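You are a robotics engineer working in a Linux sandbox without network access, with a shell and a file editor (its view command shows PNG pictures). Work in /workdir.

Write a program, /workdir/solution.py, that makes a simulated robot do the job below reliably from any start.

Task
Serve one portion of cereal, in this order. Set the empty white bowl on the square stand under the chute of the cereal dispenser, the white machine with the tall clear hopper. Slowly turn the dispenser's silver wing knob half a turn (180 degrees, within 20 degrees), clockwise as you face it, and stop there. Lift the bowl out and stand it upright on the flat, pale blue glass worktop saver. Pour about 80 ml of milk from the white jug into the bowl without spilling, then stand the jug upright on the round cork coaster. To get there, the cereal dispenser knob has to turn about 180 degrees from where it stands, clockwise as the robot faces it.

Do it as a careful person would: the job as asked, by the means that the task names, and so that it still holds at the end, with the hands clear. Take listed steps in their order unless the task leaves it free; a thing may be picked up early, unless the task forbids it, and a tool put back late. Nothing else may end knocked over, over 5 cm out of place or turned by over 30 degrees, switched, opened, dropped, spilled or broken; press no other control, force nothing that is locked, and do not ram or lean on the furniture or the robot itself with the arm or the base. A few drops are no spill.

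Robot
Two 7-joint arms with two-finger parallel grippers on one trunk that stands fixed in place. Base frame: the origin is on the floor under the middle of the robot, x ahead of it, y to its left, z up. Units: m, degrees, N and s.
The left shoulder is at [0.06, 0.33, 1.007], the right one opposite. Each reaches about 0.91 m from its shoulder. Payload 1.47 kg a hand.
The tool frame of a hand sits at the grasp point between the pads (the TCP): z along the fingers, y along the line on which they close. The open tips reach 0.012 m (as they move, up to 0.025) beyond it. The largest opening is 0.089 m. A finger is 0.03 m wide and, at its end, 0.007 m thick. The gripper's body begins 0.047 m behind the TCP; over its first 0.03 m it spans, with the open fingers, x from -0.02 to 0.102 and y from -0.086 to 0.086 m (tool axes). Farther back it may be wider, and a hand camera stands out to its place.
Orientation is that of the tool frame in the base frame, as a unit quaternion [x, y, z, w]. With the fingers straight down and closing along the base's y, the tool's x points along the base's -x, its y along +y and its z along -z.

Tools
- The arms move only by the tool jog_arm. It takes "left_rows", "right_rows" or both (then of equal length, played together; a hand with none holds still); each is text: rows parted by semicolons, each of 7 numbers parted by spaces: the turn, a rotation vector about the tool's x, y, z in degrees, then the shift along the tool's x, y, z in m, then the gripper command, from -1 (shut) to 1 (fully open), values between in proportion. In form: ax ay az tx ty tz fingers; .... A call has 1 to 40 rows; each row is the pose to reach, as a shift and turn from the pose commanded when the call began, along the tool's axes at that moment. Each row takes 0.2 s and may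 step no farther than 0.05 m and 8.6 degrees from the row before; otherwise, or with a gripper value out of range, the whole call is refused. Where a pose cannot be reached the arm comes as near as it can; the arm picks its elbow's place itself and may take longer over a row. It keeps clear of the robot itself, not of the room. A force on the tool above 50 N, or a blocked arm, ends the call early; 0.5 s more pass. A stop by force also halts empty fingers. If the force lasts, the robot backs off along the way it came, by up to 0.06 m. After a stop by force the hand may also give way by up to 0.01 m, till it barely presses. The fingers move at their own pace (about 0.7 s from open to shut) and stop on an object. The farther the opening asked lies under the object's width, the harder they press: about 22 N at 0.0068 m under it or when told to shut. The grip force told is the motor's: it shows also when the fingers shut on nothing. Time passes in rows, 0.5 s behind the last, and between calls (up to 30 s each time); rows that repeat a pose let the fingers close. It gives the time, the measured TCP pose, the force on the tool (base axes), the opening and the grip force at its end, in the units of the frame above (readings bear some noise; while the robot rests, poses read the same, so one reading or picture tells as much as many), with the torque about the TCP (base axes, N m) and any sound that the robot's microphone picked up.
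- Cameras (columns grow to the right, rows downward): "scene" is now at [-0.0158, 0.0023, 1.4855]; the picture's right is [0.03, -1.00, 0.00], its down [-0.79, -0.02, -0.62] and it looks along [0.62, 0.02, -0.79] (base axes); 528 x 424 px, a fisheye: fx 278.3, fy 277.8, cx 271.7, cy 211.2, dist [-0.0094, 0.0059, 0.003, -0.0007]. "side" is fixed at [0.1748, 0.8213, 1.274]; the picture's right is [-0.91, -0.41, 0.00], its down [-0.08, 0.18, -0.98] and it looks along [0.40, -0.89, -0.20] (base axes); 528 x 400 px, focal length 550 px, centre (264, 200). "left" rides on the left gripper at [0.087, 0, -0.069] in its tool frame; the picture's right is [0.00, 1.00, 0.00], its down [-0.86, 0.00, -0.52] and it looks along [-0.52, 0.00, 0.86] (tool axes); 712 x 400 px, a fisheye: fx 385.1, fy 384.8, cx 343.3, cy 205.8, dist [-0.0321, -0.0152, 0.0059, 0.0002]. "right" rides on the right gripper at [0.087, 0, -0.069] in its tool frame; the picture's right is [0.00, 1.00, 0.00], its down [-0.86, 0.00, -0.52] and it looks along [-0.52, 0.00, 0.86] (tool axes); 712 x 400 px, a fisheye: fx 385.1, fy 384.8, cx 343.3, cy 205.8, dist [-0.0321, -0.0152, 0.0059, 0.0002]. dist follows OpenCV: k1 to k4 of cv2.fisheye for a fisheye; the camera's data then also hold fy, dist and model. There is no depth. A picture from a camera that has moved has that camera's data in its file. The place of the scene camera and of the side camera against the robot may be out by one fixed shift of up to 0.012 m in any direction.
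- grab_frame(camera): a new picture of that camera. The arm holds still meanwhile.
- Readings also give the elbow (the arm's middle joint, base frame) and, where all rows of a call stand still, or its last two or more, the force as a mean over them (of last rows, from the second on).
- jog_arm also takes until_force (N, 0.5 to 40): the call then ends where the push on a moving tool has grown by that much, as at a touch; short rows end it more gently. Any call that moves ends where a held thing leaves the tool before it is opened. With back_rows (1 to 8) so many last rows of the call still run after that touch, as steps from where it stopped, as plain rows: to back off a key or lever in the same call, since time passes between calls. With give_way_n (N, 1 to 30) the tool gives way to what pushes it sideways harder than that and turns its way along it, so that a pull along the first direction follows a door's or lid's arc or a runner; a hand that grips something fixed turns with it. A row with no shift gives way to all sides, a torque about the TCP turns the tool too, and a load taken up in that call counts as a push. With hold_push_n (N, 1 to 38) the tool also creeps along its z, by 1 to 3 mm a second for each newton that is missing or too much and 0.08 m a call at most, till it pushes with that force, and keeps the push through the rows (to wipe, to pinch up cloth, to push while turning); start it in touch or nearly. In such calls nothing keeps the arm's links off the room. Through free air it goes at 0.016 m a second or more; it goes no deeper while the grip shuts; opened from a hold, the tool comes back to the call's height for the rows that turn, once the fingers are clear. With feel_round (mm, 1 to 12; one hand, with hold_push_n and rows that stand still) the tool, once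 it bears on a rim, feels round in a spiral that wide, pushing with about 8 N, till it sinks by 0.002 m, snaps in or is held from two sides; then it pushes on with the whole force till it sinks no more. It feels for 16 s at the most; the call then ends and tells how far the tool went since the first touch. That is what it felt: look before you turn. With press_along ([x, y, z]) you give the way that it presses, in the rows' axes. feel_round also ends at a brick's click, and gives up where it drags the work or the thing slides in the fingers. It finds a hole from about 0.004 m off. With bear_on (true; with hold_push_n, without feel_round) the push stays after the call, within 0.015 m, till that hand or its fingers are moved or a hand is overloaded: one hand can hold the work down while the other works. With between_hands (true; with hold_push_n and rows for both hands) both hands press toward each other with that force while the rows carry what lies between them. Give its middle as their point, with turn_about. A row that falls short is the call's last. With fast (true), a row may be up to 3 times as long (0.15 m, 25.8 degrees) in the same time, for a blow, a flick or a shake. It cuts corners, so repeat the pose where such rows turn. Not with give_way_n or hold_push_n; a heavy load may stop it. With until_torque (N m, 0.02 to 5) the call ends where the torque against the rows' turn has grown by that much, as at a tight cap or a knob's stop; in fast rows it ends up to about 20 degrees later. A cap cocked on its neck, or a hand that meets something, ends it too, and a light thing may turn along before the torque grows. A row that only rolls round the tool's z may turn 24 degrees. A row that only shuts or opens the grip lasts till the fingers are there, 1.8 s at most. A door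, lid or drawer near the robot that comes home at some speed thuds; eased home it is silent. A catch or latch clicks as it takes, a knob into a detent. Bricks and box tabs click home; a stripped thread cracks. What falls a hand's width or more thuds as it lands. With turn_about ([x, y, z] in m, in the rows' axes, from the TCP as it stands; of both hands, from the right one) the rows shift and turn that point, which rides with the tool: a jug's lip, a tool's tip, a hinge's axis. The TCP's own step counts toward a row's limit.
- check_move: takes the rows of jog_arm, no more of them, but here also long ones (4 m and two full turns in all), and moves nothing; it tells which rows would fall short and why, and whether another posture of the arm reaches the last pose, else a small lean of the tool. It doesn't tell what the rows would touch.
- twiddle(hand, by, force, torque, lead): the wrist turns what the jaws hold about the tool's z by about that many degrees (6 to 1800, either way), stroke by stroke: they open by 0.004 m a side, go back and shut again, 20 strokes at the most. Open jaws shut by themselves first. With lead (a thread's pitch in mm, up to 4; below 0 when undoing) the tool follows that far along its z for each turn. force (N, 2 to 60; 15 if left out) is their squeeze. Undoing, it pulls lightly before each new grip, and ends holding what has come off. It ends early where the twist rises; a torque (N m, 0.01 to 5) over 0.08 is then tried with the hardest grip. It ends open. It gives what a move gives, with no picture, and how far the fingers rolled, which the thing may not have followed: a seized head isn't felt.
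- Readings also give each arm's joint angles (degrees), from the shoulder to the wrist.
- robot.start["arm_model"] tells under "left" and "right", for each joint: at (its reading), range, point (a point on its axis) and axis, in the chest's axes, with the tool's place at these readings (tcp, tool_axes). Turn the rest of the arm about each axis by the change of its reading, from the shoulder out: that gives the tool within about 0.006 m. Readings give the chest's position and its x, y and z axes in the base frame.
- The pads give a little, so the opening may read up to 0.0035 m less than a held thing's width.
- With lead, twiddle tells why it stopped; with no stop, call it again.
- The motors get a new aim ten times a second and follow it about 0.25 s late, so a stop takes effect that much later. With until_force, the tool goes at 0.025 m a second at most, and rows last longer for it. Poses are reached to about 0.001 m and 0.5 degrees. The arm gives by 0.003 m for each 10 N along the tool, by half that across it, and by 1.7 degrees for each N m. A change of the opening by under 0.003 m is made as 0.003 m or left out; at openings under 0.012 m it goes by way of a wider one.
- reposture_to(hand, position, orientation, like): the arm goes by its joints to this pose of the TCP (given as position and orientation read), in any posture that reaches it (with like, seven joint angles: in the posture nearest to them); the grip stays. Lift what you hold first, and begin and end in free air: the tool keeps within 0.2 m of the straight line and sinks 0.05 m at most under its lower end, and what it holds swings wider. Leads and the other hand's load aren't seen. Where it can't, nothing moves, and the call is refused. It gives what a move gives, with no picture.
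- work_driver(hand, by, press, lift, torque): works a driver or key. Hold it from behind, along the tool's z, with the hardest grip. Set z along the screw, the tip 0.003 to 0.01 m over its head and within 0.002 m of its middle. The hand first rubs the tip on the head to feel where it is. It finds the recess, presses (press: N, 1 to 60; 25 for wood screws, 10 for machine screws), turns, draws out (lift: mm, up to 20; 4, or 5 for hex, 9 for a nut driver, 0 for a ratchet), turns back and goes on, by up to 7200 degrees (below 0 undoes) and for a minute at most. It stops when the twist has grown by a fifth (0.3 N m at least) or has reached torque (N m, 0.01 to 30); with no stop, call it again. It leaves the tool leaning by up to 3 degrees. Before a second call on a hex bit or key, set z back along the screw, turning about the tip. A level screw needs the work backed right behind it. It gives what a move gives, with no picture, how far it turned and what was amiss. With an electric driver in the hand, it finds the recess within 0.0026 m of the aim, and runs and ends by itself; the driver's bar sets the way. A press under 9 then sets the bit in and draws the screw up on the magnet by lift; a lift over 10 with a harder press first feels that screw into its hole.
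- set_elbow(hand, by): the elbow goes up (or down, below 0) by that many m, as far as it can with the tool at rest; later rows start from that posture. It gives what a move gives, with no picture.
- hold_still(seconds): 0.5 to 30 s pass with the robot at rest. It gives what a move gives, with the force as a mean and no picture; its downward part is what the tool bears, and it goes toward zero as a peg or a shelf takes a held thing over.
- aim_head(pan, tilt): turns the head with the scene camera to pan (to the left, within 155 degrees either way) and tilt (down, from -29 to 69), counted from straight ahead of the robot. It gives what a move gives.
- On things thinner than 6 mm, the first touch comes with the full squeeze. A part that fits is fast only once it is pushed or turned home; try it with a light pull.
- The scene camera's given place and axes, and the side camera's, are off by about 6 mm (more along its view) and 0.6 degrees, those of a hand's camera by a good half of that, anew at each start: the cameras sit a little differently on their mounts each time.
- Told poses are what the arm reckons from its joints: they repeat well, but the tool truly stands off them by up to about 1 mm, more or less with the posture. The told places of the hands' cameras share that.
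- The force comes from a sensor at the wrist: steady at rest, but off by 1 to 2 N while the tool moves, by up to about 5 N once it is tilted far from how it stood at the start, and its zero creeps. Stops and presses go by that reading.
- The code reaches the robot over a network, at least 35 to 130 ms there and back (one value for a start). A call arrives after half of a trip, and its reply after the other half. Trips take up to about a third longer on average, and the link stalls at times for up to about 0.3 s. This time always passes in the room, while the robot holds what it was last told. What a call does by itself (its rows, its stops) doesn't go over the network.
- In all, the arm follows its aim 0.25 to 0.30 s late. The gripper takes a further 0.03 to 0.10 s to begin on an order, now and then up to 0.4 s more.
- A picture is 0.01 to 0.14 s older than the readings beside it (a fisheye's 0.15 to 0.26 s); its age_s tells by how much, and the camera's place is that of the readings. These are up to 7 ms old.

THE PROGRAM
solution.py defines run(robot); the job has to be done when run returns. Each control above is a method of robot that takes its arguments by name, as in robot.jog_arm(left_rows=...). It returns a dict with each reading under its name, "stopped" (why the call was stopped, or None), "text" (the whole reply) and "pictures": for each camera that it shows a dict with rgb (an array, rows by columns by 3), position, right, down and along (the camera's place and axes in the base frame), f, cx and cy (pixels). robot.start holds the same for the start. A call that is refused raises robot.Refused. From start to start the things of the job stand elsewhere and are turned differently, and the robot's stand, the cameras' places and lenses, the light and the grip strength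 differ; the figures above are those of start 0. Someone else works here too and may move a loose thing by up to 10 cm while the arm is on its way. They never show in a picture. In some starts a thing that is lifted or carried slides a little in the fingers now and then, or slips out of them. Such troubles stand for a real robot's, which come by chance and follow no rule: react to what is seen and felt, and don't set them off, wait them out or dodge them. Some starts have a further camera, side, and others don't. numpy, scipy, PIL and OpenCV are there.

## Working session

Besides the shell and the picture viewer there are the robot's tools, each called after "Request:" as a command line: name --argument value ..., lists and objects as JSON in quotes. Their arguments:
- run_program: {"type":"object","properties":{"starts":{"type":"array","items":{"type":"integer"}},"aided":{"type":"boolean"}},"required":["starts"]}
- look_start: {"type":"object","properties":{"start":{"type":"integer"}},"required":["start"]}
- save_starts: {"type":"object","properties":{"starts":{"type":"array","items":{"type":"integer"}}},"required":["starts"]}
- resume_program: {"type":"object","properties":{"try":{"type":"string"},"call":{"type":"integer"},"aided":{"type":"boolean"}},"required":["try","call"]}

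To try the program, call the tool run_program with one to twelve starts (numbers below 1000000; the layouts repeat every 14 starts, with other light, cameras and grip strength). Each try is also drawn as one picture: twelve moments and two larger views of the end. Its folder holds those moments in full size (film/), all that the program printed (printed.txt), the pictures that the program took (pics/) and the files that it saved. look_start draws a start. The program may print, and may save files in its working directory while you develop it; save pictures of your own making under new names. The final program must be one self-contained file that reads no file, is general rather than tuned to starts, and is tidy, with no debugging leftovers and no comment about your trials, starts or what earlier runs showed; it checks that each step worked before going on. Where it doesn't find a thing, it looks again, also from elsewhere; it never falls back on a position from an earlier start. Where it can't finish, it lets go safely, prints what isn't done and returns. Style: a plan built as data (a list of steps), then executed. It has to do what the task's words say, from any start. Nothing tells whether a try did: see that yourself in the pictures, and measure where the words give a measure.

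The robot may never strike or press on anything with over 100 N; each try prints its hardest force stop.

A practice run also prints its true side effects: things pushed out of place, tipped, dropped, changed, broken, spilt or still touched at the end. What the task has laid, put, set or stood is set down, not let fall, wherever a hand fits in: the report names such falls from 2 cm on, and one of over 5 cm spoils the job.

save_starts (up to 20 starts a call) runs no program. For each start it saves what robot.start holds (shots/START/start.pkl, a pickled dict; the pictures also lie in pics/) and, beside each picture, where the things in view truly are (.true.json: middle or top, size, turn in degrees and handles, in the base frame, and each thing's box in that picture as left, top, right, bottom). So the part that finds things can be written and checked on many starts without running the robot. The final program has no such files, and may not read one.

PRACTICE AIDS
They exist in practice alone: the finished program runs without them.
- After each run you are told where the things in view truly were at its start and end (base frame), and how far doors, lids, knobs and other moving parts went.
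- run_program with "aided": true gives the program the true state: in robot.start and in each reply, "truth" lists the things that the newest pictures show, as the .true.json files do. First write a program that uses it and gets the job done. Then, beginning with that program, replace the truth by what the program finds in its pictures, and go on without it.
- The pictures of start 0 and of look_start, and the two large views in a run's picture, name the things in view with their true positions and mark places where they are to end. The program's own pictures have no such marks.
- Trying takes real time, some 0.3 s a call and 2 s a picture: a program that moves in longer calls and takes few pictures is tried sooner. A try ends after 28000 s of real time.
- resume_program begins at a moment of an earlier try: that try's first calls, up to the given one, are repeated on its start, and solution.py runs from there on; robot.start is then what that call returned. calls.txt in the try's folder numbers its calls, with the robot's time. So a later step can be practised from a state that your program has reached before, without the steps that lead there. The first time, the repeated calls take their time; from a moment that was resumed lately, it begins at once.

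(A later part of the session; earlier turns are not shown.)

View /workdir/dev/t.png

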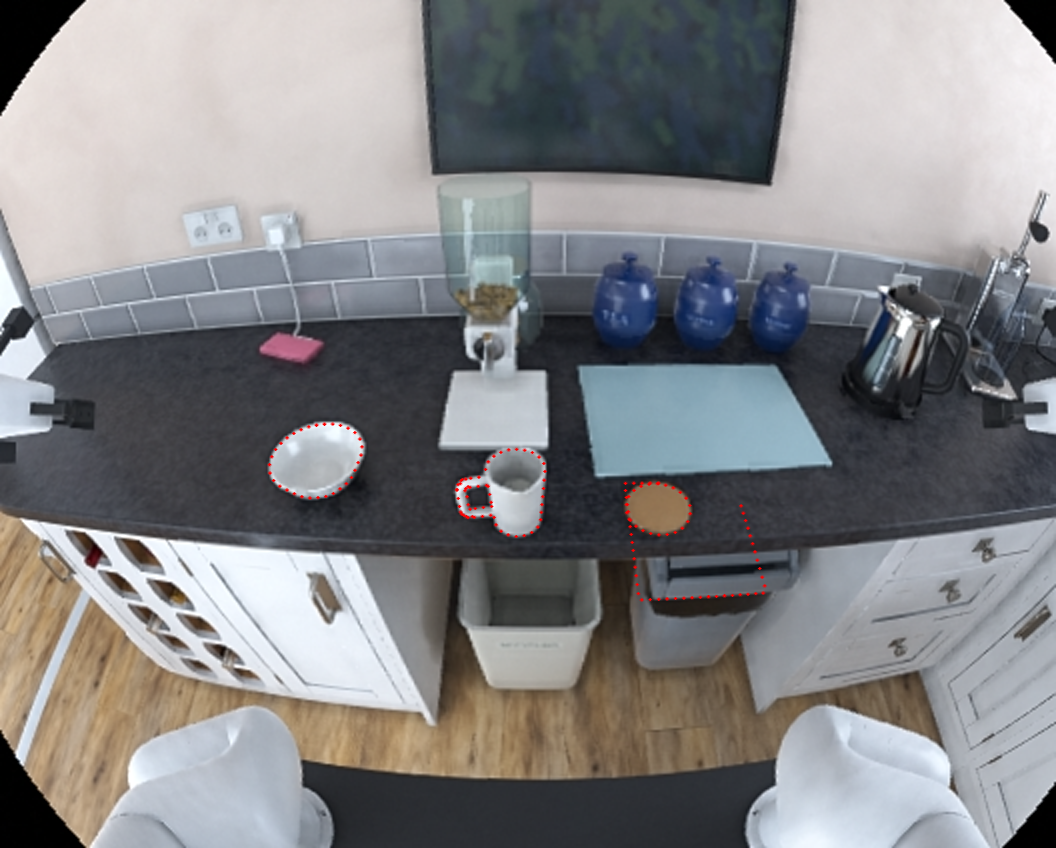

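```bash
cd /workdir && ls && wc -l src/*.py dev/*.py && cat src/a_geometry.py
```

```text
__pycache__
dev
pics
runs
shots
solution.py
src
start0
   196 src/a_geometry.py
   306 src/b_vision.py
   242 src/c_arms.py
   140 src/d_kitchen.py
   186 src/e_routes.py
   409 src/f_steps.py
    76 dev/ba.py
   111 dev/base.py
    21 dev/e1.py
    20 dev/e2.py
    33 dev/e3.py
    25 dev/e4.py
    14 dev/e5.py
    29 dev/e6.py
    24 dev/e7.py
     5 dev/ed.py
     9 dev/lay.py
    74 dev/lib.py
    61 dev/log.py
    11 dev/mont.py
    15 dev/t1.py
    15 dev/t10.py
    20 dev/t11.py
     5 dev/t12.py
    21 dev/t13.py
    11 dev/t14.py
    15 dev/t15.py
    10 dev/t16.py
     9 dev/t17.py
    12 dev/t18.py
    22 dev/t19.py
    22 dev/t2.py
    17 dev/t20.py
    21 dev/t21.py
    10 dev/t22.py
    12 dev/t23.py
    41 dev/t3.py
    15 dev/t4.py
     9 dev/t5.py
     8 dev/t6.py
     8 dev/t7.py
     9 dev/t8.py
    29 dev/t9.py
    12 dev/true.py
  2360 total
"""Serve a portion of cereal: bowl under the dispenser, half a turn of its knob,
bowl onto the worktop saver, 80 ml of milk from the jug, jug onto the coaster.

Poses are 4 x 4 matrices in the base frame; lengths are in m and angles in degrees.
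"""
import copy
import functools
import itertools
from collections import namedtuple

import cv2
import numpy as np
from scipy.ndimage import gaussian_filter1d, map_coordinates
from scipy.spatial import ConvexHull
from scipy.spatial.transform import Rotation

X, Y, Z = np.eye(3)


class Trouble(Exception):
    """A step did not work out."""


class NoWay(Trouble):
    """An arm cannot do this from where the things stand."""


# ---------------------------------------------------------------- geometry

def unit(v):
    return v / (np.linalg.norm(v, axis=-1, keepdims=True) + 1e-12)


def shift(offset):
    pose = np.eye(4)
    pose[:3, 3] = offset
    return pose


def spin(axis, degrees):
    pose = np.eye(4)
    pose[:3, :3] = Rotation.from_rotvec(axis * degrees, degrees=True).as_matrix()
    return pose


def upright(position, yaw=0.0):
    return shift(position) @ spin(Z, yaw)


def place_of(pose):
    return pose[:3, 3].copy()


def yaw_of(pose):
    return float(np.degrees(np.arctan2(pose[1, 0] - pose[0, 1], pose[0, 0] + pose[1, 1])))


def tilt_of(pose):
    return float(np.degrees(np.arccos(np.clip(pose[2, 2], -1, 1))))


def bearing(vector):
    return float(np.degrees(np.arctan2(vector[1], vector[0])))


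def wrapped(degrees):
    return (degrees + 180) % 360 - 180


def inverse(pose):
    return np.linalg.inv(pose)


def moved(pose, points):
    return points @ pose[:3, :3].T + pose[:3, 3]


def apart(a, b):
    """Level distance between two poses."""
    return float(np.linalg.norm(a[:2, 3] - b[:2, 3]))


def turn_between(a, b):
    """Rotation vector in degrees, about a's axes, that takes a to b."""
    return Rotation.from_matrix(a[:3, :3].T @ b[:3, :3]).as_rotvec(degrees=True)


def nudged(pose, change, frame):
    """The pose shifted by change[:3] along the frame's axes and turned by change[3:] about them."""
    return frame @ shift(change[:3]) @ spin(np.asarray(change[3:]), 1) @ inverse(frame) @ pose


def between(waypoints, step, angle):
    """Poses along the waypoints (without the first), at most step and angle apart."""
    poses = []
    for a, b in zip(waypoints, waypoints[1:]):
        way, turn = place_of(b) - place_of(a), turn_between(a, b)
        count = int(max(1, np.ceil(np.linalg.norm(way) / step), np.ceil(np.linalg.norm(turn) / angle)))
        poses += [shift(way * i / count) @ a @ spin(turn, i / count) for i in range(1, count + 1)]
    return poses


def pointing(heading, pitch):
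    """Tool pose with the fingers along a heading, pitched down, and the camera on top."""
    return spin(Z, heading) @ spin(Y, 90 + pitch) @ spin(Z, 180)


# ---------------------------------------------------------------- shapes
# A shape is a list of convex parts, each given by points. A thing's origin is the
# middle of its foot.

def block(xs, ys, zs):
    return np.array(list(itertools.product(xs, ys, zs)), float)


def lathe(profile, at=(0.0, 0.0), count=64):
    """Points of a round part with this (radius, height) profile."""
    a = np.linspace(0, 2 * np.pi, count, endpoint=False)
    return np.vstack([np.column_stack([at[0] + r * np.cos(a), at[1] + r * np.sin(a), np.full(count, z)])
                      for r, z in profile])


BALL = unit(np.vstack([lathe([(np.cos(a), np.sin(a)) for a in np.radians([-60, -30, 0, 30, 60])], count=12),
                       Z, -Z]))


def rod(a, b, radius):
    return np.vstack([BALL * radius + a, BALL * radius + b])


WORKTOP = 0.905

BOWL_RADIUS, BOWL_HEIGHT, BOWL_FOOT = 0.075, 0.057, 0.034
BOWL_LEAN = 27                      # of its wall at the rim
BOWL = [lathe([(BOWL_FOOT, 0.0), (0.0578, 0.024), (BOWL_RADIUS, 0.055), (0.074, BOWL_HEIGHT - 0.0005)])]

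# The jug's handle lies along its x and its spout along its y.
JUG_RADIUS, JUG_HEIGHT, JUG_FOOT = 0.0382, 0.1008, 0.0322
JUG_FLOOR, JUG_INSIDE = 0.004, (0.0292, 0.06)      # inner radius at the foot, and its growth with height
LIP = np.array([0.0, 0.0455, JUG_HEIGHT])
HANDLE_PATH = [(0.036, 0, 0.086), (0.066, 0, 0.086), (0.0717, 0, 0.078),
               (0.0717, 0, 0.033), (0.066, 0, 0.0264), (0.034, 0, 0.0264)]
JUG = [lathe([(JUG_FOOT - 0.002, 0.0), (JUG_FOOT, 0.003), (JUG_RADIUS, 0.0998), (0.0372, JUG_HEIGHT)]),
       np.vstack([lathe([(0.008, 0.0998), (0.007, JUG_HEIGHT)], at=(0, 0.038), count=24),
                  block((-0.0215, 0.0215), (0.0315,), (JUG_HEIGHT,)), [[0, 0.036, 0.07]]]),
       *(rod(a, b, 0.006) for a, b in zip(HANDLE_PATH, HANDLE_PATH[1:]))]

# The dispenser's origin lies under its chute; its knob faces along -x.
STAND_TOP = 0.011
KNOB = np.array([-0.059, 0.0, 0.159])          # middle of the wing's front edge
STAND = block((-0.0847, 0.114), (-0.0845, 0.0845), (0.0025, 0.0095))
COLUMN = block((0.085, 0.115), (-0.029, 0.029), (STAND_TOP, 0.24))
HOUSING = block((-0.033, 0.085), (-0.034, 0.034), (0.13, 0.19))
WING = block((KNOB[0], -0.033), (-0.0055, 0.0055), (KNOB[2] - 0.025, KNOB[2] + 0.025))
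HOPPER = lathe([(0.025, 0.19), (0.063, 0.245), (0.063, 0.39)], at=(0.01, 0), count=24)

SAVER_TOP, COASTER_TOP, COASTER_RADIUS = 0.0045, 0.006, 0.0468
SAVER = [block((-0.14, 0.14), (-0.2, 0.2), (0.002, SAVER_TOP))]
COASTER = [lathe([(COASTER_RADIUS, 0.0), (COASTER_RADIUS, COASTER_TOP)])]

SHAPES = {"bowl": BOWL, "jug": JUG, "saver": SAVER, "coaster": COASTER,
          "dispenser": [STAND, COLUMN, HOUSING, WING, HOPPER]}
UPRIGHTS = {"bowl": BOWL, "jug": JUG, "dispenser": [COLUMN, HOUSING, WING, HOPPER]}
TOPS = {"dispenser": STAND_TOP, "saver": SAVER_TOP, "coaster": COASTER_TOP}

OPEN = 0.089


def both_sides(parts):
    return parts + [part * (1, -1, 1) for part in parts]


def finger_parts(opening):
    """Pad, bracket and links of both fingers at this opening, in the tool frame."""
    half, openings = opening / 2, (0, 0.016, 0.036, 0.07, OPEN)
    tip, out, back = (np.interp(opening, openings, values) for values in (
        (0.0245, 0.025, 0.024, 0.0185, 0.012), (0.052, 0.06, 0.068, 0.081, 0.086), (0.038, 0.0395, 0.043, 0.056, 0.067)))
    knuckle = block((-0.007, 0.007), (out,), (-back, -back - 0.008))
    return both_sides([block((-0.0155, 0.0155), (half, half + 0.007), (tip - 0.04, tip)),
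                       block((-0.008, 0.008), (half + 0.007, half + 0.014), (tip - 0.05, tip - 0.009)),
                       block((-0.015, 0.015), (half + 0.002, half + 0.017), (tip - 0.041, tip - 0.07)),
                       np.vstack([block((-0.008, 0.008), (half + 0.017,), (tip - 0.044, tip - 0.062)), knuckle]),
                       np.vstack([block((-0.007, 0.007), (0.045,), (-back - 0.01, -back - 0.03)), knuckle])])


# The open fingers' ends, as their own camera sees them, and the links that hide their roots.
FINGER_ENDS = both_sides([block((-0.0137, 0.0137), (0.0441, 0.045), (-0.03, 0.0103)),
                          block((-0.0158, 0.0158), (0.045, 0.0515), (-0.03, 0.0098)),
                          block((-0.0078, 0.0078), (0.0515, 0.0584), (-0.03, 0.0007))])
FINGER_LINKS = both_sides([block((-0.02, 0.02), (0.04, 0.075), (-0.06, -0.023))])

PALM = np.vstack([block((-0.017, 0.017), (-0.046, 0.046), (-0.047,)), block((0.028,), (-0.03, 0.03), (-0.047,)),
                  block((-0.019, 0.019), (-0.052, 0.052), (-0.058,)), block((-0.024, 0.034), (-0.032, 0.032), (-0.056,)),
                  block((-0.03, 0.03), (-0.046, 0.046), (-0.15,)), block((-0.038, 0.038), (-0.025, 0.025), (-0.15,))])
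PALM_BOX = block((-0.059, -0.03), (-0.018, 0.018), (-0.122, -0.084))
HAND_CAMERA = np.vstack([block((0.075, 0.111), (-0.013, 0.013), (-0.1, -0.068)), block((0.035,), (-0.01, 0.01), (-0.125,))])
```

```bash
cd /workdir && cat src/b_vision.py
```

```text
# ---------------------------------------------------------------- seeing

Sighting = namedtuple("Sighting", "pose support seen")   # shares of the outline: on an edge, in view


class View:
    """A picture, its camera, and a mask of the pixels that nothing known covers."""

    def __init__(self, picture, mount_error=np.eye(4)):
        told = shift(picture["position"])
        axes = np.column_stack([picture["right"], picture["down"], picture["along"]])
        told[:3, :3] = Rotation.from_matrix(axes).as_matrix()
        self.camera = told @ mount_error
        self.focal = np.array([picture["f"], picture.get("fy", picture["f"])])
        self.centre = np.array([picture["cx"], picture["cy"]])
        self.dist = picture.get("dist")
        rgb = np.asarray(picture["rgb"], np.float32)
        self.light = rgb.mean(axis=2)
        self.warmth = cv2.GaussianBlur((rgb[..., 0] - rgb[..., 2]) / (rgb[..., 0] + rgb[..., 2] + 30), (0, 0), 0.8)
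        self.free = np.zeros(self.light.shape, np.uint8)
        self.free[3:-3, 3:-3] = 1
        self.pale = np.zeros_like(self.free)         # where a white thing need not stand out

    def pixels(self, points):
        local = (points - self.camera[:3, 3]) @ self.camera[:3, :3]
        radius = np.hypot(local[..., 0], local[..., 1]) + 1e-12
        angle = np.arctan2(radius, local[..., 2])
        if self.dist is None:
            spread = np.tan(np.minimum(angle, 1.5))
        else:
            spread = angle * np.polyval([*self.dist[::-1], 1.0], np.minimum(angle, 1.4) ** 2)
        return self.centre + self.focal * local[..., :2] * (spread / radius)[..., None]

    def distance(self, points):
        return float(np.linalg.norm(points.mean(axis=0) - self.camera[:3, 3]))

    def scale(self, points):
        """Pixels to the metre, about these points."""
        return self.focal[0] / self.distance(points)

    def is_free(self, uv):
        return lookup(self.free, uv) > 0

    def hull(self, points):
        """The closed outline of a convex part as points in space, and its flat picture."""
        rays = points - self.camera[:3, 3]
        ahead = unit(unit(rays).mean(axis=0))
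        across = unit(np.cross(ahead, (0.3, 0.5, 0.81)))
        axes = np.column_stack([across, np.cross(ahead, across)])
        flat = rays @ axes / np.maximum(rays @ ahead, 1e-4)[:, None]
        order = cv2.convexHull((flat * 1000).astype(np.float32), returnPoints=False)[:, 0]
        order = np.append(order, order[0])
        return points[order], flat[order]

    def rim(self, points, spacing):
        """Points along a convex part's outline, about spacing pixels apart, with their tangents."""
        corners, flat = self.hull(points)
        along = np.append(0, np.cumsum(np.linalg.norm(np.diff(flat, axis=0), axis=1) + 1e-9))
        count = int(np.clip(along[-1] * self.focal[0] / spacing, 8, 400))
        at = (np.arange(count) + 0.5) * along[-1] / count
        leg = np.searchsorted(along, at) - 1
        legs = corners[leg + 1] - corners[leg]
        return corners[leg] + legs * ((at - along[leg]) / np.diff(along)[leg])[:, None], unit(legs)

    def cover(self, parts, pose=np.eye(4), grow=0):
        """Mask of the pixels that these parts fill."""
        mask = np.zeros_like(self.free)
        for part in parts:
            points = moved(pose, part)
            if (unit(points - self.camera[:3, 3]) @ self.camera[:3, 2]).min() > -0.3:
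                uv = self.pixels(self.rim(points, 6)[0])
                cv2.fillPoly(mask, [np.round(uv).astype(np.int32)], 1)
        return (cv2.dilate if grow > 0 else cv2.erode)(mask, np.ones((2 * abs(grow) + 1,) * 2, np.uint8))

    def without(self, fronts, backs=()):
        """This view with the parts in front masked, and the edges of those behind."""
        view = copy.copy(self)
        view.free = self.free & (1 - self.cover(fronts, grow=3))
        for part in backs:
            view.free &= 1 - self.cover([part], grow=2) + self.cover([part], grow=-2)
        return view

    def outline(self, parts, pose, spacing=4, blockers=()):
        """Points of a shape's outer outline and their outward normals in the picture."""
        rims = [self.rim(moved(pose, part), spacing) for part in parts]
        polygons = [self.pixels(points).astype(np.float32) for points, _ in rims]
        polygons += [self.pixels(self.rim(moved(pose, part), spacing)[0]).astype(np.float32) for part in blockers]
        kept_points, kept_normals = [], []
        for i, (points, tangents) in enumerate(rims):
            uv = polygons[i].astype(float)
            normals = unit(self.pixels(points + 1e-4 * tangents) - self.pixels(points))[:, ::-1] * (1, -1)
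            normals *= np.sign(np.sum(normals * (uv - uv.mean(axis=0))))
            keep = np.ones(len(uv), bool)
            for j, polygon in enumerate(polygons):
                if j != i:
                    probes = uv + 1.5 * normals
                    near = np.all((probes > polygon.min(axis=0)) & (probes < polygon.max(axis=0)), axis=1)
                    for k in np.flatnonzero(near & keep):
                        keep[k] = cv2.pointPolygonTest(polygon, tuple(probes[k]), False) < 0
            kept_points.append(points[keep])
            kept_normals.append(normals[keep])
        return np.vstack(kept_points), np.vstack(kept_normals)


def lookup(image, uv):
    u = np.clip(np.rint(uv[..., 0]), 0, image.shape[1] - 1).astype(int)
    v = np.clip(np.rint(uv[..., 1]), 0, image.shape[0] - 1).astype(int)
    return image[v, u]


def smooth_lookup(image, uv):
    return map_coordinates(image, [uv[..., 1], uv[..., 0]], order=1, mode="nearest")


# How a thing stands out from what lies round it: (lighter, darker, warmer, cooler).
WHITE, CORK, GLASS, BLACK = (1, 0.35, 2.5, 0), (0.4, 0.2, 2.5, 0), (1, 0, 0, 1.5), (0, 1, 0, 0)
Look = namedtuple("Look", "parts blockers tone")
LOOKS = {"bowl": Look(BOWL, [], WHITE), "jug": Look(JUG, [], WHITE),
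         "saver": Look(SAVER, [], GLASS), "coaster": Look(COASTER, [], CORK),
         "dispenser": Look([STAND], [COLUMN, HOUSING, WING, HOPPER], WHITE)}


def contrast(tone, lighter, warmer):
    return (np.maximum(tone[0] * lighter, -tone[1] * lighter)
            + np.maximum(tone[2] * warmer, -tone[3] * warmer))


def find_edges(view, uv, normals, reach, tone):
    """For each outline point, the offset along its normal to the best edge and that edge's strength."""
    steps = np.arange(-reach - 2, reach + 2.01, 0.5)
    lines = uv[:, None] + steps[:, None] * normals[:, None]
    light = smooth_lookup(view.light, lines)
    fall = -gaussian_filter1d(light, 1.6, order=1) * 6 / (light.max(axis=1, keepdims=True) + 10)
    cooling = -gaussian_filter1d(smooth_lookup(view.warmth, lines), 1.6, order=1) * 6
    response = contrast(tone, fall, cooling)
    peaks = np.zeros_like(response)
    inner = response[:, 1:-1]
    peaks[:, 1:-1] = inner * ((inner >= response[:, :-2]) & (inner >= response[:, 2:]))
    peaks *= (np.abs(steps) <= reach) * view.is_free(lines)
    best = np.clip(np.argmax(peaks * np.exp(-0.5 * (steps / reach) ** 2), axis=1), 1, len(steps) - 2)
    rows = np.arange(len(uv))
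    a, b, c = (response[rows, best + k] for k in (-1, 0, 1))
    offsets = steps[best] + 0.25 * np.clip((c - a) / np.maximum(2 * b - a - c, 1e-6), -1, 1)
    return offsets, peaks[rows, best]


def fit(view, look, guess, slack, frame=None):
    """Settle a shape's outline onto the picture's edges.

    slack says how far the pose is likely to be off, in three shifts along the frame's axes and three turns about them.
    """
    frame = shift(place_of(guess)) if frame is None else frame
    slack = np.asarray(slack, float)
    axes = np.diag(slack)[slack > 0]
    change = np.zeros(len(axes))
    widest = np.clip(2 * slack[:3].max() * view.scale(moved(guess, look.parts[0])), 4, 28)
    for reach in (*np.geomspace(widest, 2, 7), None):
        pose = nudged(guess, change @ axes, frame)
        points, normals = view.outline(look.parts, pose, blockers=look.blockers)
        uv = view.pixels(points)
        shown = view.is_free(uv)
        if shown.sum() < 10:
            return Sighting(pose, 0.0, 0.0)
        points, normals, uv = points[shown], normals[shown], uv[shown]
        offsets, strength = find_edges(view, uv, normals, reach or 2, look.tone)
        weight = np.clip(strength / 0.25, 0, 1)
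        if reach is None:
            hits = weight * (np.abs(offsets) < 1.5)
            counted = np.where(lookup(view.pale, uv + 2 * normals), hits, 1).sum()
            return Sighting(pose, float(hits.sum() / (counted + 1)), float(counted / len(shown)))
        own = moved(inverse(pose), points)
        slopes = np.column_stack([
            np.sum((view.pixels(moved(nudged(pose, 0.01 * axis, frame), own)) - uv) * normals, axis=1) / 0.01
            for axis in axes])
        step = np.zeros(len(axes))
        for _ in range(5):
            trust = 0.5 * weight / (1 + ((offsets - slopes @ step) / (0.3 * reach)) ** 2)
            step = np.linalg.solve(slopes.T @ (trust[:, None] * slopes) + np.eye(len(axes)),
                                   slopes.T @ (trust * offsets) - change)
        change += step


class Scorer:
    """Rates how well an outline, shifted about on the worktop, lies on blurred edges."""

    def __init__(self, view, look, blur):
        self.view, self.look = view, look
        light = np.log(cv2.GaussianBlur(view.light, (0, 0), blur) + 15)
        warmth = cv2.GaussianBlur(view.warmth, (0, 0), blur)
        self.slopes = np.dstack([*np.gradient(light)[::-1], *np.gradient(warmth)[::-1]]) * -2.5 * (blur + 0.5)

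    def rate(self, pose, offsets, spacing):
        points, normals = self.view.outline(self.look.parts, pose, spacing, self.look.blockers)
        if len(points) < 6:
            return np.zeros(len(offsets))
        uv = self.view.pixels(points + offsets[:, None])
        slopes, shown = lookup(self.slopes, uv), self.view.is_free(uv)
        tangents = normals[:, ::-1] * (1, -1)
        across = contrast(self.look.tone, (slopes[..., :2] * normals).sum(-1), (slopes[..., 2:] * normals).sum(-1))
        askew = np.abs((slopes[..., :2] * tangents).sum(-1))
        merit = np.maximum(across - askew, 0)
        return (merit / (merit + 0.3) * shown).sum(axis=1) / (shown.sum(axis=1) + 0.15 * len(points) + 3)


def search(view, look, guesses, span, keep=4):
    """The likeliest poses within span of any of the guesses."""
    scale = view.scale(np.array([place_of(guess) for guess in guesses]))
    blur = float(np.clip(0.0025 * scale, 1.2, 4))
    step = 1.4 * blur / scale
    grid = np.arange(-np.ceil(span / step), np.ceil(span / step) + 1) * step
    offsets = block(grid, grid, (0,))
    scorer = Scorer(view, look, blur)
    rated = []
    for guess in guesses:
        scores = scorer.rate(guess, offsets, 2.5 * blur)
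        for _ in range(keep):
            best = np.argmax(scores)
            rated.append((scores[best], shift(offsets[best]) @ guess))
            scores[np.linalg.norm(offsets - offsets[best], axis=1) < 0.02] = 0
    chosen = []
    for _, pose in sorted(rated, key=lambda entry: -entry[0]):
        if all(apart(pose, other) > 0.02 for other in chosen):
            chosen.append(pose)
    return chosen[:keep]


def likely_turns(view, look, pose):
    """The pose turned to the two yaws at which the outline suits the picture best."""
    scale = view.scale(pose[None, :3, 3])
    blur = float(np.clip(0.002 * scale, 0.8, 4))
    scorer, offsets = Scorer(view, look, blur), block((-1, 0, 1), (-1, 0, 1), (0,)) * blur / scale
    turns = [pose @ spin(Z, yaw) for yaw in range(0, 360, 10)]
    scores = np.array([scorer.rate(turned, offsets, 2 * blur).max() for turned in turns])
    scores *= (scores >= np.roll(scores, 1)) & (scores >= np.roll(scores, -1))
    return [turns[i] for i in np.argsort(-scores)[:2]]


def slid_poses(view, look, poses, pinch, keep=6):
    """The likeliest poses of a thing that has slid between two pads, whose normal is the pinch frame's y."""
    blur = 4
    scorer = Scorer(view, look, blur)
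    offsets = block(np.arange(-0.018, 0.019, 0.0015), (0,), np.arange(-0.039, 0.007, 0.0015)) @ pinch[:3, :3].T
    rated = []
    for pose, swing in itertools.product(poses, range(-30, 31, 5)):
        swung = nudged(pose, (0, 0, 0, 0, swing, 0), pinch)
        scores = scorer.rate(swung, offsets, 2.5 * blur) * (1 - abs(swing) / 200)
        rated.append((scores.max(), shift(offsets[np.argmax(scores)]) @ swung))
    return [pose for _, pose in sorted(rated, key=lambda entry: -entry[0])[:keep]]


def mount_error(view, look, pose, slack):
    """How the camera truly sits against its told place, from a thing whose pose is known; None if unseen."""
    sighting = fit(view, look, pose, slack, view.camera)
    return inverse(view.camera) @ pose @ inverse(sighting.pose) @ view.camera if sighting.support > 0.55 else None


def inner_radius(height):
    return JUG_INSIDE[0] + JUG_INSIDE[1] * height


def milk_level(view, jug):
    """Height of the dark line where the milk meets the jug's inner wall; None if there is no clear one."""
    heights = np.arange(JUG_FLOOR, 0.082, 0.00025)
    wall = lathe([(inner_radius(height), height) for height in heights], count=120).reshape(len(heights), -1, 3)
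    wall[..., 2] -= wall[..., :2] @ jug[2, :2] / jug[2, 2]
    eye = moved(inverse(jug), view.camera[:3, 3])
    through_mouth = wall + (eye - wall) * ((JUG_HEIGHT - wall[..., 2:]) / (eye[2] - wall[..., 2:]))
    uv = view.pixels(moved(jug, wall))
    shown = view.is_free(uv) & (np.linalg.norm(through_mouth[..., :2], axis=2) < inner_radius(JUG_HEIGHT) - 0.003)
    light = np.log(smooth_lookup(view.light, uv) + 10)
    dip = gaussian_filter1d(light, 16, axis=0, mode="nearest") - gaussian_filter1d(light, 3, axis=0, mode="nearest")
    depth = (np.clip(dip, -0.15, 0.15) * shown).sum(axis=1) / (shown.sum(axis=1) + 5)
    best = np.argmax(depth)
    return float(heights[best]) if depth[best] > 0.025 else None


def milk_below(tilt, point):
    """ml that the jug holds under the level plane through this point of it, when tilted to its spout."""
    across, heights = np.arange(-0.036, 0.036, 0.0002), np.arange(JUG_FLOOR, JUG_HEIGHT, 0.0002)[:, None] + 0.0001
    chords = 2 * np.sqrt(np.maximum(inner_radius(heights) ** 2 - across ** 2, 0))
    above = (heights - point[2]) * np.cos(np.radians(tilt)) - (across - point[1]) * np.sin(np.radians(tilt))
    return float(chords[above < 0].sum() * 0.0002 ** 2 * 1e6)


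def wing_angle(view, dispenser):
    """Angle of the knob's wing from upright, clockwise from the front; None if it does not stand out."""
    angles, lengths = np.arange(-90, 90), np.linspace(-0.019, 0.019, 20)
    section = block((KNOB[0] + 0.002,), np.linspace(-0.009, 0.009, 25), lengths) - KNOB * X
    ridges = []
    for angle in angles:
        points = moved(dispenser @ shift(KNOB) @ spin(X, angle), section)
        light = np.log(smooth_lookup(view.light, view.pixels(points)) + 20).reshape(25, -1)
        ridges.append(np.abs(np.median(np.diff(light, axis=0), axis=1)).sum())
    ridges = gaussian_filter1d(ridges, 2, mode="wrap")
    return float(angles[np.argmax(ridges)]) if ridges.max() > 2 * np.median(ridges) else None


def cereal_share(view, bowl):
    """Share of the bowl's floor that looks golden."""
    floor = view.cover([lathe([(0.045, 0.02), (0.03, 0.008)])], bowl) & view.free
    if floor.sum() < 30:
        return 0.0
    china = np.percentile(view.warmth[view.cover(BOWL, bowl) > 0], 25)
    return float(np.mean(view.warmth[floor > 0] > china + 0.1))
```

```bash
cd /workdir && cat src/d_kitchen.py
```

```text
# ---------------------------------------------------------------- keeping track of things

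THINGS = ("saver", "dispenser", "coaster", "bowl", "jug")
PORTABLE = ("bowl", "jug")
YAW_SLACK = {"saver": 3, "dispenser": 3, "coaster": 0, "bowl": 0, "jug": 8}
HOLD_SLACK = {"bowl": (0.001, 0.001, 0.002, 2, 2, 1), "jug": (0.002, 0.001, 0.002, 1, 2.5, 3)}
BODIES = {**LOOKS, "jug": Look(JUG[:1], [], WHITE)}        # what is searched for
FINGERS = Look(FINGER_ENDS, FINGER_LINKS, BLACK)
STRAY = 0.13                                               # how far a thing may have been moved
HEAD = {"pan": 0, "tilt": 40}
WORK_PLACE = [upright((x, y, WORKTOP)) for x in (0.52, 0.72) for y in np.arange(-0.6, 0.61, 0.2)]


def merit(sighting):
    return sighting.support * min(1.0, sighting.seen / 0.45)


class Kitchen:
    """The robot, and what it knows about the things of the job."""

    def __init__(self, robot):
        readings = dict(robot.start)
        self.arms = {side: Arm(robot, readings, side) for side in ("left", "right")}
        self.call = self.arms["left"].call
        self.mount_errors = {camera: np.eye(4) for camera in ("scene", *self.arms)}
        self.things = {}                 # name: pose
        self.doubt = {}                  # name: how far that pose may be off
        self.turned = 0.0                # of the knob
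        self.milk = []                   # ml in the jug, before the first pour and after each one

    def view(self, camera):
        picture = self.call("grab_frame", camera=camera)["pictures"][camera]
        view = View(picture, self.mount_errors[camera])
        view.own_arm = self.arms.get(camera)
        return view

    def floor(self, point):
        """Height of what a thing at this point stands on."""
        tops = [WORKTOP]
        for name, (part,) in SUPPORTS.items():
            if name in self.things:
                own = moved(inverse(self.things[name]), point)[:2]
                if np.all((own > part[:, :2].min(axis=0) - 0.01) & (own < part[:, :2].max(axis=0) + 0.01)):
                    tops.append(WORKTOP + TOPS[name])
        return max(tops)

    def standing(self, pose):
        """The pose set upright on what is under it."""
        return upright((*pose[:2, 3], self.floor(place_of(pose))), yaw_of(pose))

    def view_of(self, name, view):
        """The view without whatever may hide this thing or be mistaken for it."""
        others = {other: pose for other, pose in self.things.items() if other != name}
        fronts = [moved(pose, part) for other, pose in others.items() for part in UPRIGHTS.get(other, [])]
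        backs = [moved(pose, SHAPES[other][0]) for other, pose in others.items() if other in TOPS]
        if name in PORTABLE and name in self.things:
            distance = view.distance(moved(self.things[name], SHAPES[name][0]))
            backs += [part for part in fronts if view.distance(part) >= distance]
            fronts = [part for part in fronts if view.distance(part) < distance]
        for arm in self.arms.values():
            if arm is not view.own_arm:
                fronts += arm.parts()
            elif arm.load != name or arm.grip.tool[2, 2] < -0.5:      # level fingers lie under the rim of their load
                fronts += arm.finger_parts()
        view = view.without(fronts, backs)
        if "dispenser" in others:
            view.pale = view.cover([STAND, COLUMN], others["dispenser"])
        return view

    def track(self, name, view, guess, tilt=0.0):
        """Fit a thing's outline from about this pose."""
        level = max(0.005, 0.011 * view.distance(guess[None, :3, 3]))
        height = 0.0007 + 0.001 * tilt
        return fit(view, LOOKS[name], guess, (level, level, height, tilt, tilt, YAW_SLACK[name]))

    def seek(self, name, view, guesses, span):
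        """The best sighting of a thing within span of the guesses."""
        sightings = []
        for pose in search(view, BODIES[name], guesses, span):
            pose = self.standing(pose) if name in PORTABLE else pose
            if name == "jug":
                pose = fit(view, BODIES[name], pose, (0.005, 0.005, 0, 0, 0, 0)).pose
            for turned in likely_turns(view, LOOKS[name], pose) if name == "jug" else [pose]:
                sightings.append(self.track(name, view, self.track(name, view, turned).pose))
        best = max(sightings, key=merit)
        if name in PORTABLE and 0.3 < merit(best) < 0.8:
            askew = self.track(name, view, best.pose, tilt=5)
            best = askew if merit(askew) > merit(best) + 0.15 else best
        return best

    def spot(self, name, view):
        """Look for a thing in a view and note where it is. Gives whether it was seen."""
        view, known = self.view_of(name, view), self.things.get(name)
        yaws = (-20, -10, 0, 10, 20) if name in ("saver", "dispenser") else (0,)
        if known is None:
            best = self.seek(name, view, [pose @ spin(Z, yaw) for pose in WORK_PLACE for yaw in yaws], 0.11)
        else:
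            best = self.track(name, view, known)
            if best.support < 0.85 or best.seen < 0.3:
                other = self.seek(name, view, [known @ spin(Z, yaw) for yaw in yaws], STRAY)
                best = other if merit(other) > max(merit(best) + 0.1, 0.7) else best
        if merit(best) < 0.55:
            return False
        doubt = 0.002 + 0.01 * view.distance(best.pose[None, :3, 3])
        if known is None or doubt < 1.2 * self.doubt[name] or apart(known, best.pose) > doubt + self.doubt[name]:
            self.things[name], self.doubt[name] = best.pose, doubt
        return True

    def sight_load(self, arm, view):
        """The best sighting of the thing in an arm's fingers."""
        name = arm.load
        expected = self.things[name] = arm.pose @ inverse(arm.grip.tool)
        view, pinch = self.view_of(name, view), arm.pose
        pinch[:3, 0] = unit(np.cross(pinch[:3, 1], expected[:3, 2]))
        pinch[:3, 2] = np.cross(pinch[:3, 0], pinch[:3, 1])
        settle = functools.partial(fit, view, LOOKS[name], slack=HOLD_SLACK[name], frame=pinch)
        best = settle(expected)
        if best.support < 0.75:
            turns = [expected @ spin(Z, yaw) for yaw in ((-20, -10, 0, 10, 20) if YAW_SLACK[name] else (0,))]
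            other = max((settle(settle(pose).pose) for pose in slid_poses(view, LOOKS[name], turns, pinch)), key=merit)
            best = other if merit(other) > merit(best) + 0.1 else best
        return best

    def glance(self, names, cameras):
        """Look for these things with one camera after another. Gives those that stayed unseen."""
        for camera in cameras:
            if names:
                view = self.view(camera)
                names = [name for name in names if not self.spot(name, view)]
        return names

    def obstacles(self, arm=None, leaving_out=None, ground=True):
        """What an arm has to keep clear of."""
        tables = (BULK, KEEP_OUT, SUPPORTS) if ground else (BULK, KEEP_OUT)
        parts = [moved(pose, part) for name, pose in self.things.items() if name != leaving_out
                 for table in tables for part in table.get(name, [])]
        parts += [part for other in self.arms.values() if other is not arm for part in other.parts()[:4]]
        return Obstacles(parts + [COUNTER] * ground)
```

```bash
cd /workdir && cat src/c_arms.py
```

```text
# ---------------------------------------------------------------- room and reach

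def edge_points(part, spacing=0.014):
    """Corners of a convex part and points along its edges."""
    hull = ConvexHull(part)
    points = [part[hull.vertices]]
    for face, neighbours in enumerate(hull.neighbors):
        for corner, other in enumerate(neighbours):
            if face < other and hull.equations[face, :3] @ hull.equations[other, :3] < 0.9:
                a, b = part[np.delete(hull.simplices[face], corner)]
                points.append(np.linspace(a, b, int(np.linalg.norm(b - a) / spacing) + 2)[1:-1])
    return np.vstack(points)


@functools.lru_cache
def hand_points(opening):
    parts = [PALM, PALM_BOX, HAND_CAMERA, lathe([(0.046, -0.16), (0.05, -0.29)], count=8)]
    return np.vstack([edge_points(part) for part in parts] + [edge_points(part, 1) for part in finger_parts(opening)])


BULK = {"bowl": [lathe([(BOWL_FOOT + 0.01, 0), (0.066, 0.033), (0.077, BOWL_HEIGHT)], count=16)],
        "jug": [np.vstack([lathe([(0.034, 0), (0.039, JUG_HEIGHT)], count=12), LIP]),
                block((0.03, 0.081), (-0.006, 0.006), (0.018, 0.092))],
        "dispenser": [COLUMN, HOUSING, HOPPER, lathe([(0.033, -0.008), (0.033, 0.026)], count=8)[:, ::-1] + KNOB]}
SUPPORTS = {"dispenser": [STAND], "saver": SAVER, "coaster": [lathe([(0.048, 0), (0.048, COASTER_TOP)], count=8)]}
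# Keep-out zones for the wall and the rest of the kitchen's things, behind and beyond the work place.
KEEP_OUT = {"dispenser": [block((0.28, 1), (-2, 2), (0, 1)), block((0.135, 0.3), (-0.09, 0.09), (0, 0.2))],
            "saver": [block((0.17, 0.3), (-0.3, 0.3), (0, 0.2)), block((-0.07, 0.3), (-0.7, -0.31), (0, 0.26))]}
COUNTER = block((0.38, 1.2), (-2, 2), (0, WORKTOP))


class Obstacles:
    """Convex parts in the base frame; tells how far points keep from them."""

    def __init__(self, parts):
        self.parts = [(np.unique(ConvexHull(part).equations.round(6), axis=0).astype(np.float32),
                       part.min(axis=0) - 0.12, part.max(axis=0) + 0.12) for part in parts]

    def gap(self, points):
        flat = points.reshape(-1, 3).astype(np.float32)
        gaps = np.full(len(flat), 0.12, np.float32)
        for planes, low, high in self.parts:
            near = np.flatnonzero(np.all((flat > low) & (flat < high), axis=1))
            depth = (planes[:, :3] @ flat[near].T + planes[:, 3:]).max(axis=0, initial=-1)
            gaps[near] = np.minimum(gaps[near], depth)
        return gaps.reshape(points.shape[:-1])

    def sweep(self, poses, points):
        """The least gap of these points at each of the poses."""
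        placed = points.astype(np.float32) @ poses[..., :3, :3].swapaxes(-1, -2).astype(np.float32)
        return self.gap(placed + poses[..., None, :3, 3].astype(np.float32)).min(axis=-1)


def subdivided(routes, count):
    """Routes (route, waypoint, 4, 4) with each leg cut into count steps."""
    a, b = routes[:, :-1], routes[:, 1:]
    share = np.arange(1, count + 1)[:, None] / count
    turns = Rotation.from_matrix((a[..., :3, :3].swapaxes(-1, -2) @ b[..., :3, :3]).reshape(-1, 3, 3)).as_rotvec()
    steps = Rotation.from_rotvec((turns[:, None] * share).reshape(-1, 3)).as_matrix()
    poses = np.repeat(a[:, :, None], count, axis=2)
    poses[..., :3, :3] = poses[..., :3, :3] @ steps.reshape(*poses.shape[:3], 3, 3)
    poses[..., :3, 3] += (b - a)[:, :, None, :3, 3] * share
    return np.concatenate([routes[:, :1], poses.reshape(len(routes), -1, 4, 4)], axis=1)


class Linkage:
    """An arm's kinematics, for many postures at once."""

    LINK_RADIUS = 0.07

    def __init__(self, model, chest):
        self.zero = np.array(model["at"], float)
        self.low, self.high = np.array(model["range"], float).T
        self.points = moved(chest, np.array(model["point"], float))
        self.axes = unit(np.array(model["axis"], float) @ chest[:3, :3].T)
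        tool = shift(model["tcp"])
        tool[:3, :3] = Rotation.from_matrix(np.array(model["tool_axes"]).T).as_matrix()
        self.tool = chest @ tool

    def forward(self, postures):
        """Tool poses, joint points and joint axes."""
        link = np.tile(np.eye(4), (len(postures), 1, 1))
        points, axes = [], []
        for point, axis, angles in zip(self.points, self.axes, np.radians(postures - self.zero).T):
            points.append(link[:, :3, :3] @ point + link[:, :3, 3])
            axes.append(link[:, :3, :3] @ axis)
            cross = np.cross(np.eye(3), axis)
            turn = np.zeros_like(link)
            turn[:, :3, :3] = np.sin(angles)[:, None, None] * cross + (1 - np.cos(angles))[:, None, None] * cross @ cross
            turn[:, :3, 3] = -turn[:, :3, :3] @ point
            link = link + link @ turn
        return link @ self.tool, np.stack(points, axis=1), np.stack(axes, axis=1)

    def solve(self, targets, postures, rounds, tidy=0.0):
        """Postures near the given ones that reach the targets, and by how much they miss.

        tidy draws the elbow up while the tool stays.
        """
        for done in range(rounds + 1):
            tools, points, axes = self.forward(postures)
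            twist = np.cross(tools[:, :3, :3], targets[:, :3, :3], axis=1).sum(axis=2) / 2
            angle = np.arctan2(np.linalg.norm(twist, axis=1), ((tools * targets)[:, :3, :3].sum(axis=(1, 2)) - 1) / 2)
            miss = np.hstack([(targets - tools)[:, :3, 3], 0.3 * unit(twist) * angle[:, None]])
            if done == rounds:
                return postures, np.linalg.norm(miss, axis=1)
            slopes = np.concatenate([np.cross(axes, tools[:, None, :3, 3] - points), 0.3 * axes], axis=2)
            wish = np.zeros_like(postures)
            if tidy and done < rounds - 3:
                wish[:, :3] = tidy * np.cross(axes[:, :3], points[:, 3:4] - points[:, :3])[..., 2]
                miss -= np.einsum("njk,nj->nk", slopes, wish)
            gram = slopes.swapaxes(1, 2) @ slopes + 1e-4 * np.eye(6)
            step = np.degrees(wish + (slopes @ np.linalg.solve(gram, miss[..., None]))[..., 0])
            step /= np.maximum(1, np.abs(step).max(axis=1, keepdims=True) / 25)
            postures = np.clip(postures + step, self.low, self.high)

    def seeds(self, target):
        """Elbow-up postures towards the target, with the wrist wound in different ways."""
        ahead = self.axes[0, 2] * bearing(place_of(target) - self.points[0])
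        return np.array([(ahead, 10, 0, 110, forearm, 50, roll)
                         for forearm in (-100, 0, 100) for roll in (-120, 0, 120)], float)

    def margin(self, postures):
        """Degrees to the nearest joint limit or to the stretched elbow; a straight wrist counts as near one."""
        ends = np.minimum(postures - self.low, self.high - postures).min(axis=-1)
        return np.minimum.reduce([ends, postures[..., 3] - 22, np.abs(postures[..., 5]) + 12])

    def bones(self, postures):
        """Points along the middle of upper arm and forearm."""
        tools, points, _ = self.forward(postures)
        wrist = tools[:, :3, 3] - 0.247 * tools[:, :3, 2]
        chain = np.stack([points[:, 1], points[:, 3], points[:, 4], wrist], axis=1)
        return np.concatenate([np.linspace(chain[:, i], chain[:, i + 1], n, axis=1)
                               for i, n in enumerate((4, 7, 2))], axis=1)

    def follow(self, paths, postures, obstacles):
        """Run along paths (path, pose, 4, 4) from the postures; gives each one's cost, or infinity."""
        margin, gap = self.margin(postures), np.full(len(paths), np.inf)
        lurch, travel = np.zeros(len(paths)), np.zeros(len(paths))
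        for before, targets in zip(paths.swapaxes(0, 1), paths.swapaxes(0, 1)[1:]):
            following, miss = self.solve(targets, postures, 4, tidy=0.1)
            change = np.abs(following - postures).max(axis=1)
            stride = np.linalg.norm((targets - before)[:, :3] * (40, 40, 40, 250), axis=(1, 2))
            lurch, travel = np.maximum(lurch, change / (stride + 3)), travel + change
            margin = np.minimum(margin, np.where(miss < 0.003, self.margin(following), -1))
            gap = np.minimum(gap, obstacles.gap(self.bones(following)).min(axis=1) - self.LINK_RADIUS)
            postures = following
        cost = 0.5 * np.maximum(30 - margin, 0) + 3 * lurch + 0.01 * travel + 400 * np.maximum(0.03 - gap, 0)
        return np.where((margin > 4) & (gap > 0.005), cost, np.inf)


# ---------------------------------------------------------------- moving

class Arm:
    """One arm with its gripper and its camera."""

    def __init__(self, robot, readings, side):
        self.robot, self.readings, self.side = robot, readings, side
        self.sign = 1 if side == "left" else -1
        chest = shift(readings["chest position"])
        chest[:3, :3] = np.array(readings["chest axes"]).T
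        self.linkage = Linkage(readings["arm_model"][side], chest)
        self.asked_opening = OPEN
        self.load = None                 # name of the thing in the fingers
        self.grip = None                 # how they hold it

    def reading(self, name):
        return self.readings[f"{self.side}_{name}"]

    @property
    def pose(self):
        pose = shift(self.reading("position"))
        pose[:3, :3] = Rotation.from_quat(self.reading("orientation")).as_matrix()
        return pose

    @property
    def posture(self):
        return np.array(self.reading("joint angles"), float)

    @property
    def opening(self):
        return self.reading("grip_width")

    def call(self, control, **arguments):
        try:
            reply = getattr(self.robot, control)(**arguments)
        except self.robot.Refused as refusal:
            raise Trouble(f"{control} was refused: {refusal}") from None
        self.readings.update(reply)
        return reply

    def rows(self, poses):
        start, fingers = self.pose, np.clip(2 * self.asked_opening / OPEN - 1, -1, 1)
        rows = [(*turn_between(start, pose), *place_of(inverse(start) @ pose), fingers) for pose in poses]
        return {f"{self.side}_rows": "; ".join(" ".join(f"{value:.5f}" for value in row) for row in rows)}

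    def jog(self, poses, **options):
        """Play these poses, 0.2 s each. Gives why the arm stopped early, or None."""
        while poses:
            start = self.pose
            batch = list(itertools.takewhile(lambda pose: np.linalg.norm(turn_between(start, pose)) < 170, poses[:40]))
            stopped = self.call("jog_arm", **self.rows(batch), **options)["stopped"]
            if stopped:
                return stopped
            poses = poses[len(batch):]
        return None

    def move(self, waypoints, speed=0.15, rate=35, **options):
        """Go along straight legs through the waypoints, starting and stopping gently."""
        fine = [self.pose] + between([self.pose, *waypoints], speed * 0.05, rate * 0.05)
        marks = [0, 1, 3, 6, *range(10, len(fine) - 7, 4), *(len(fine) - 1 - k for k in (6, 3, 1, 0))]
        stopped = self.jog([fine[i] for i in sorted(set(marks)) if 0 < i < len(fine)], **options)
        if stopped:
            raise Trouble(f"the {self.side} arm {stopped}")
        if (np.linalg.norm(place_of(self.pose) - place_of(fine[-1])) > 0.007
                or np.linalg.norm(turn_between(self.pose, fine[-1])) > 3):
            raise Trouble(f"the {self.side} arm fell short of its goal")

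    def fingers(self, opening):
        self.asked_opening = opening
        self.jog([self.pose])

    def swing(self, posture, pose):
        """Go to the posture by the joints, in hops short enough to keep near that line."""
        hops = int(np.ceil(np.abs(posture - self.posture).max() / 80 + 1e-6))
        vias = np.linspace(self.posture, posture, hops + 1)[1:]
        for via, tool in zip(vias, [*self.linkage.forward(vias)[0][:-1], pose]):
            reply = self.call("reposture_to", hand=self.side, position=place_of(tool).tolist(), like=via.tolist(),
                              orientation=Rotation.from_matrix(tool[:3, :3]).as_quat().tolist())
            if reply["stopped"]:
                raise Trouble(f"the {self.side} arm {reply['stopped']}")

    def finger_parts(self):
        return [moved(self.pose, part) for part in finger_parts(self.opening)]

    def parts(self):
        """Convex parts of the arm and its hand, in the base frame."""
        bones = self.linkage.bones(self.posture[None])[0]
        hand = [PALM, PALM_BOX, HAND_CAMERA, rod((0, 0, -0.17), (0, 0, -0.25), 0.055)]
        return ([moved(self.pose, part) for part in hand] + self.finger_parts()
                + [rod(a, b, 0.075) for a, b in zip(bones[::3], bones[3::3])])
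```

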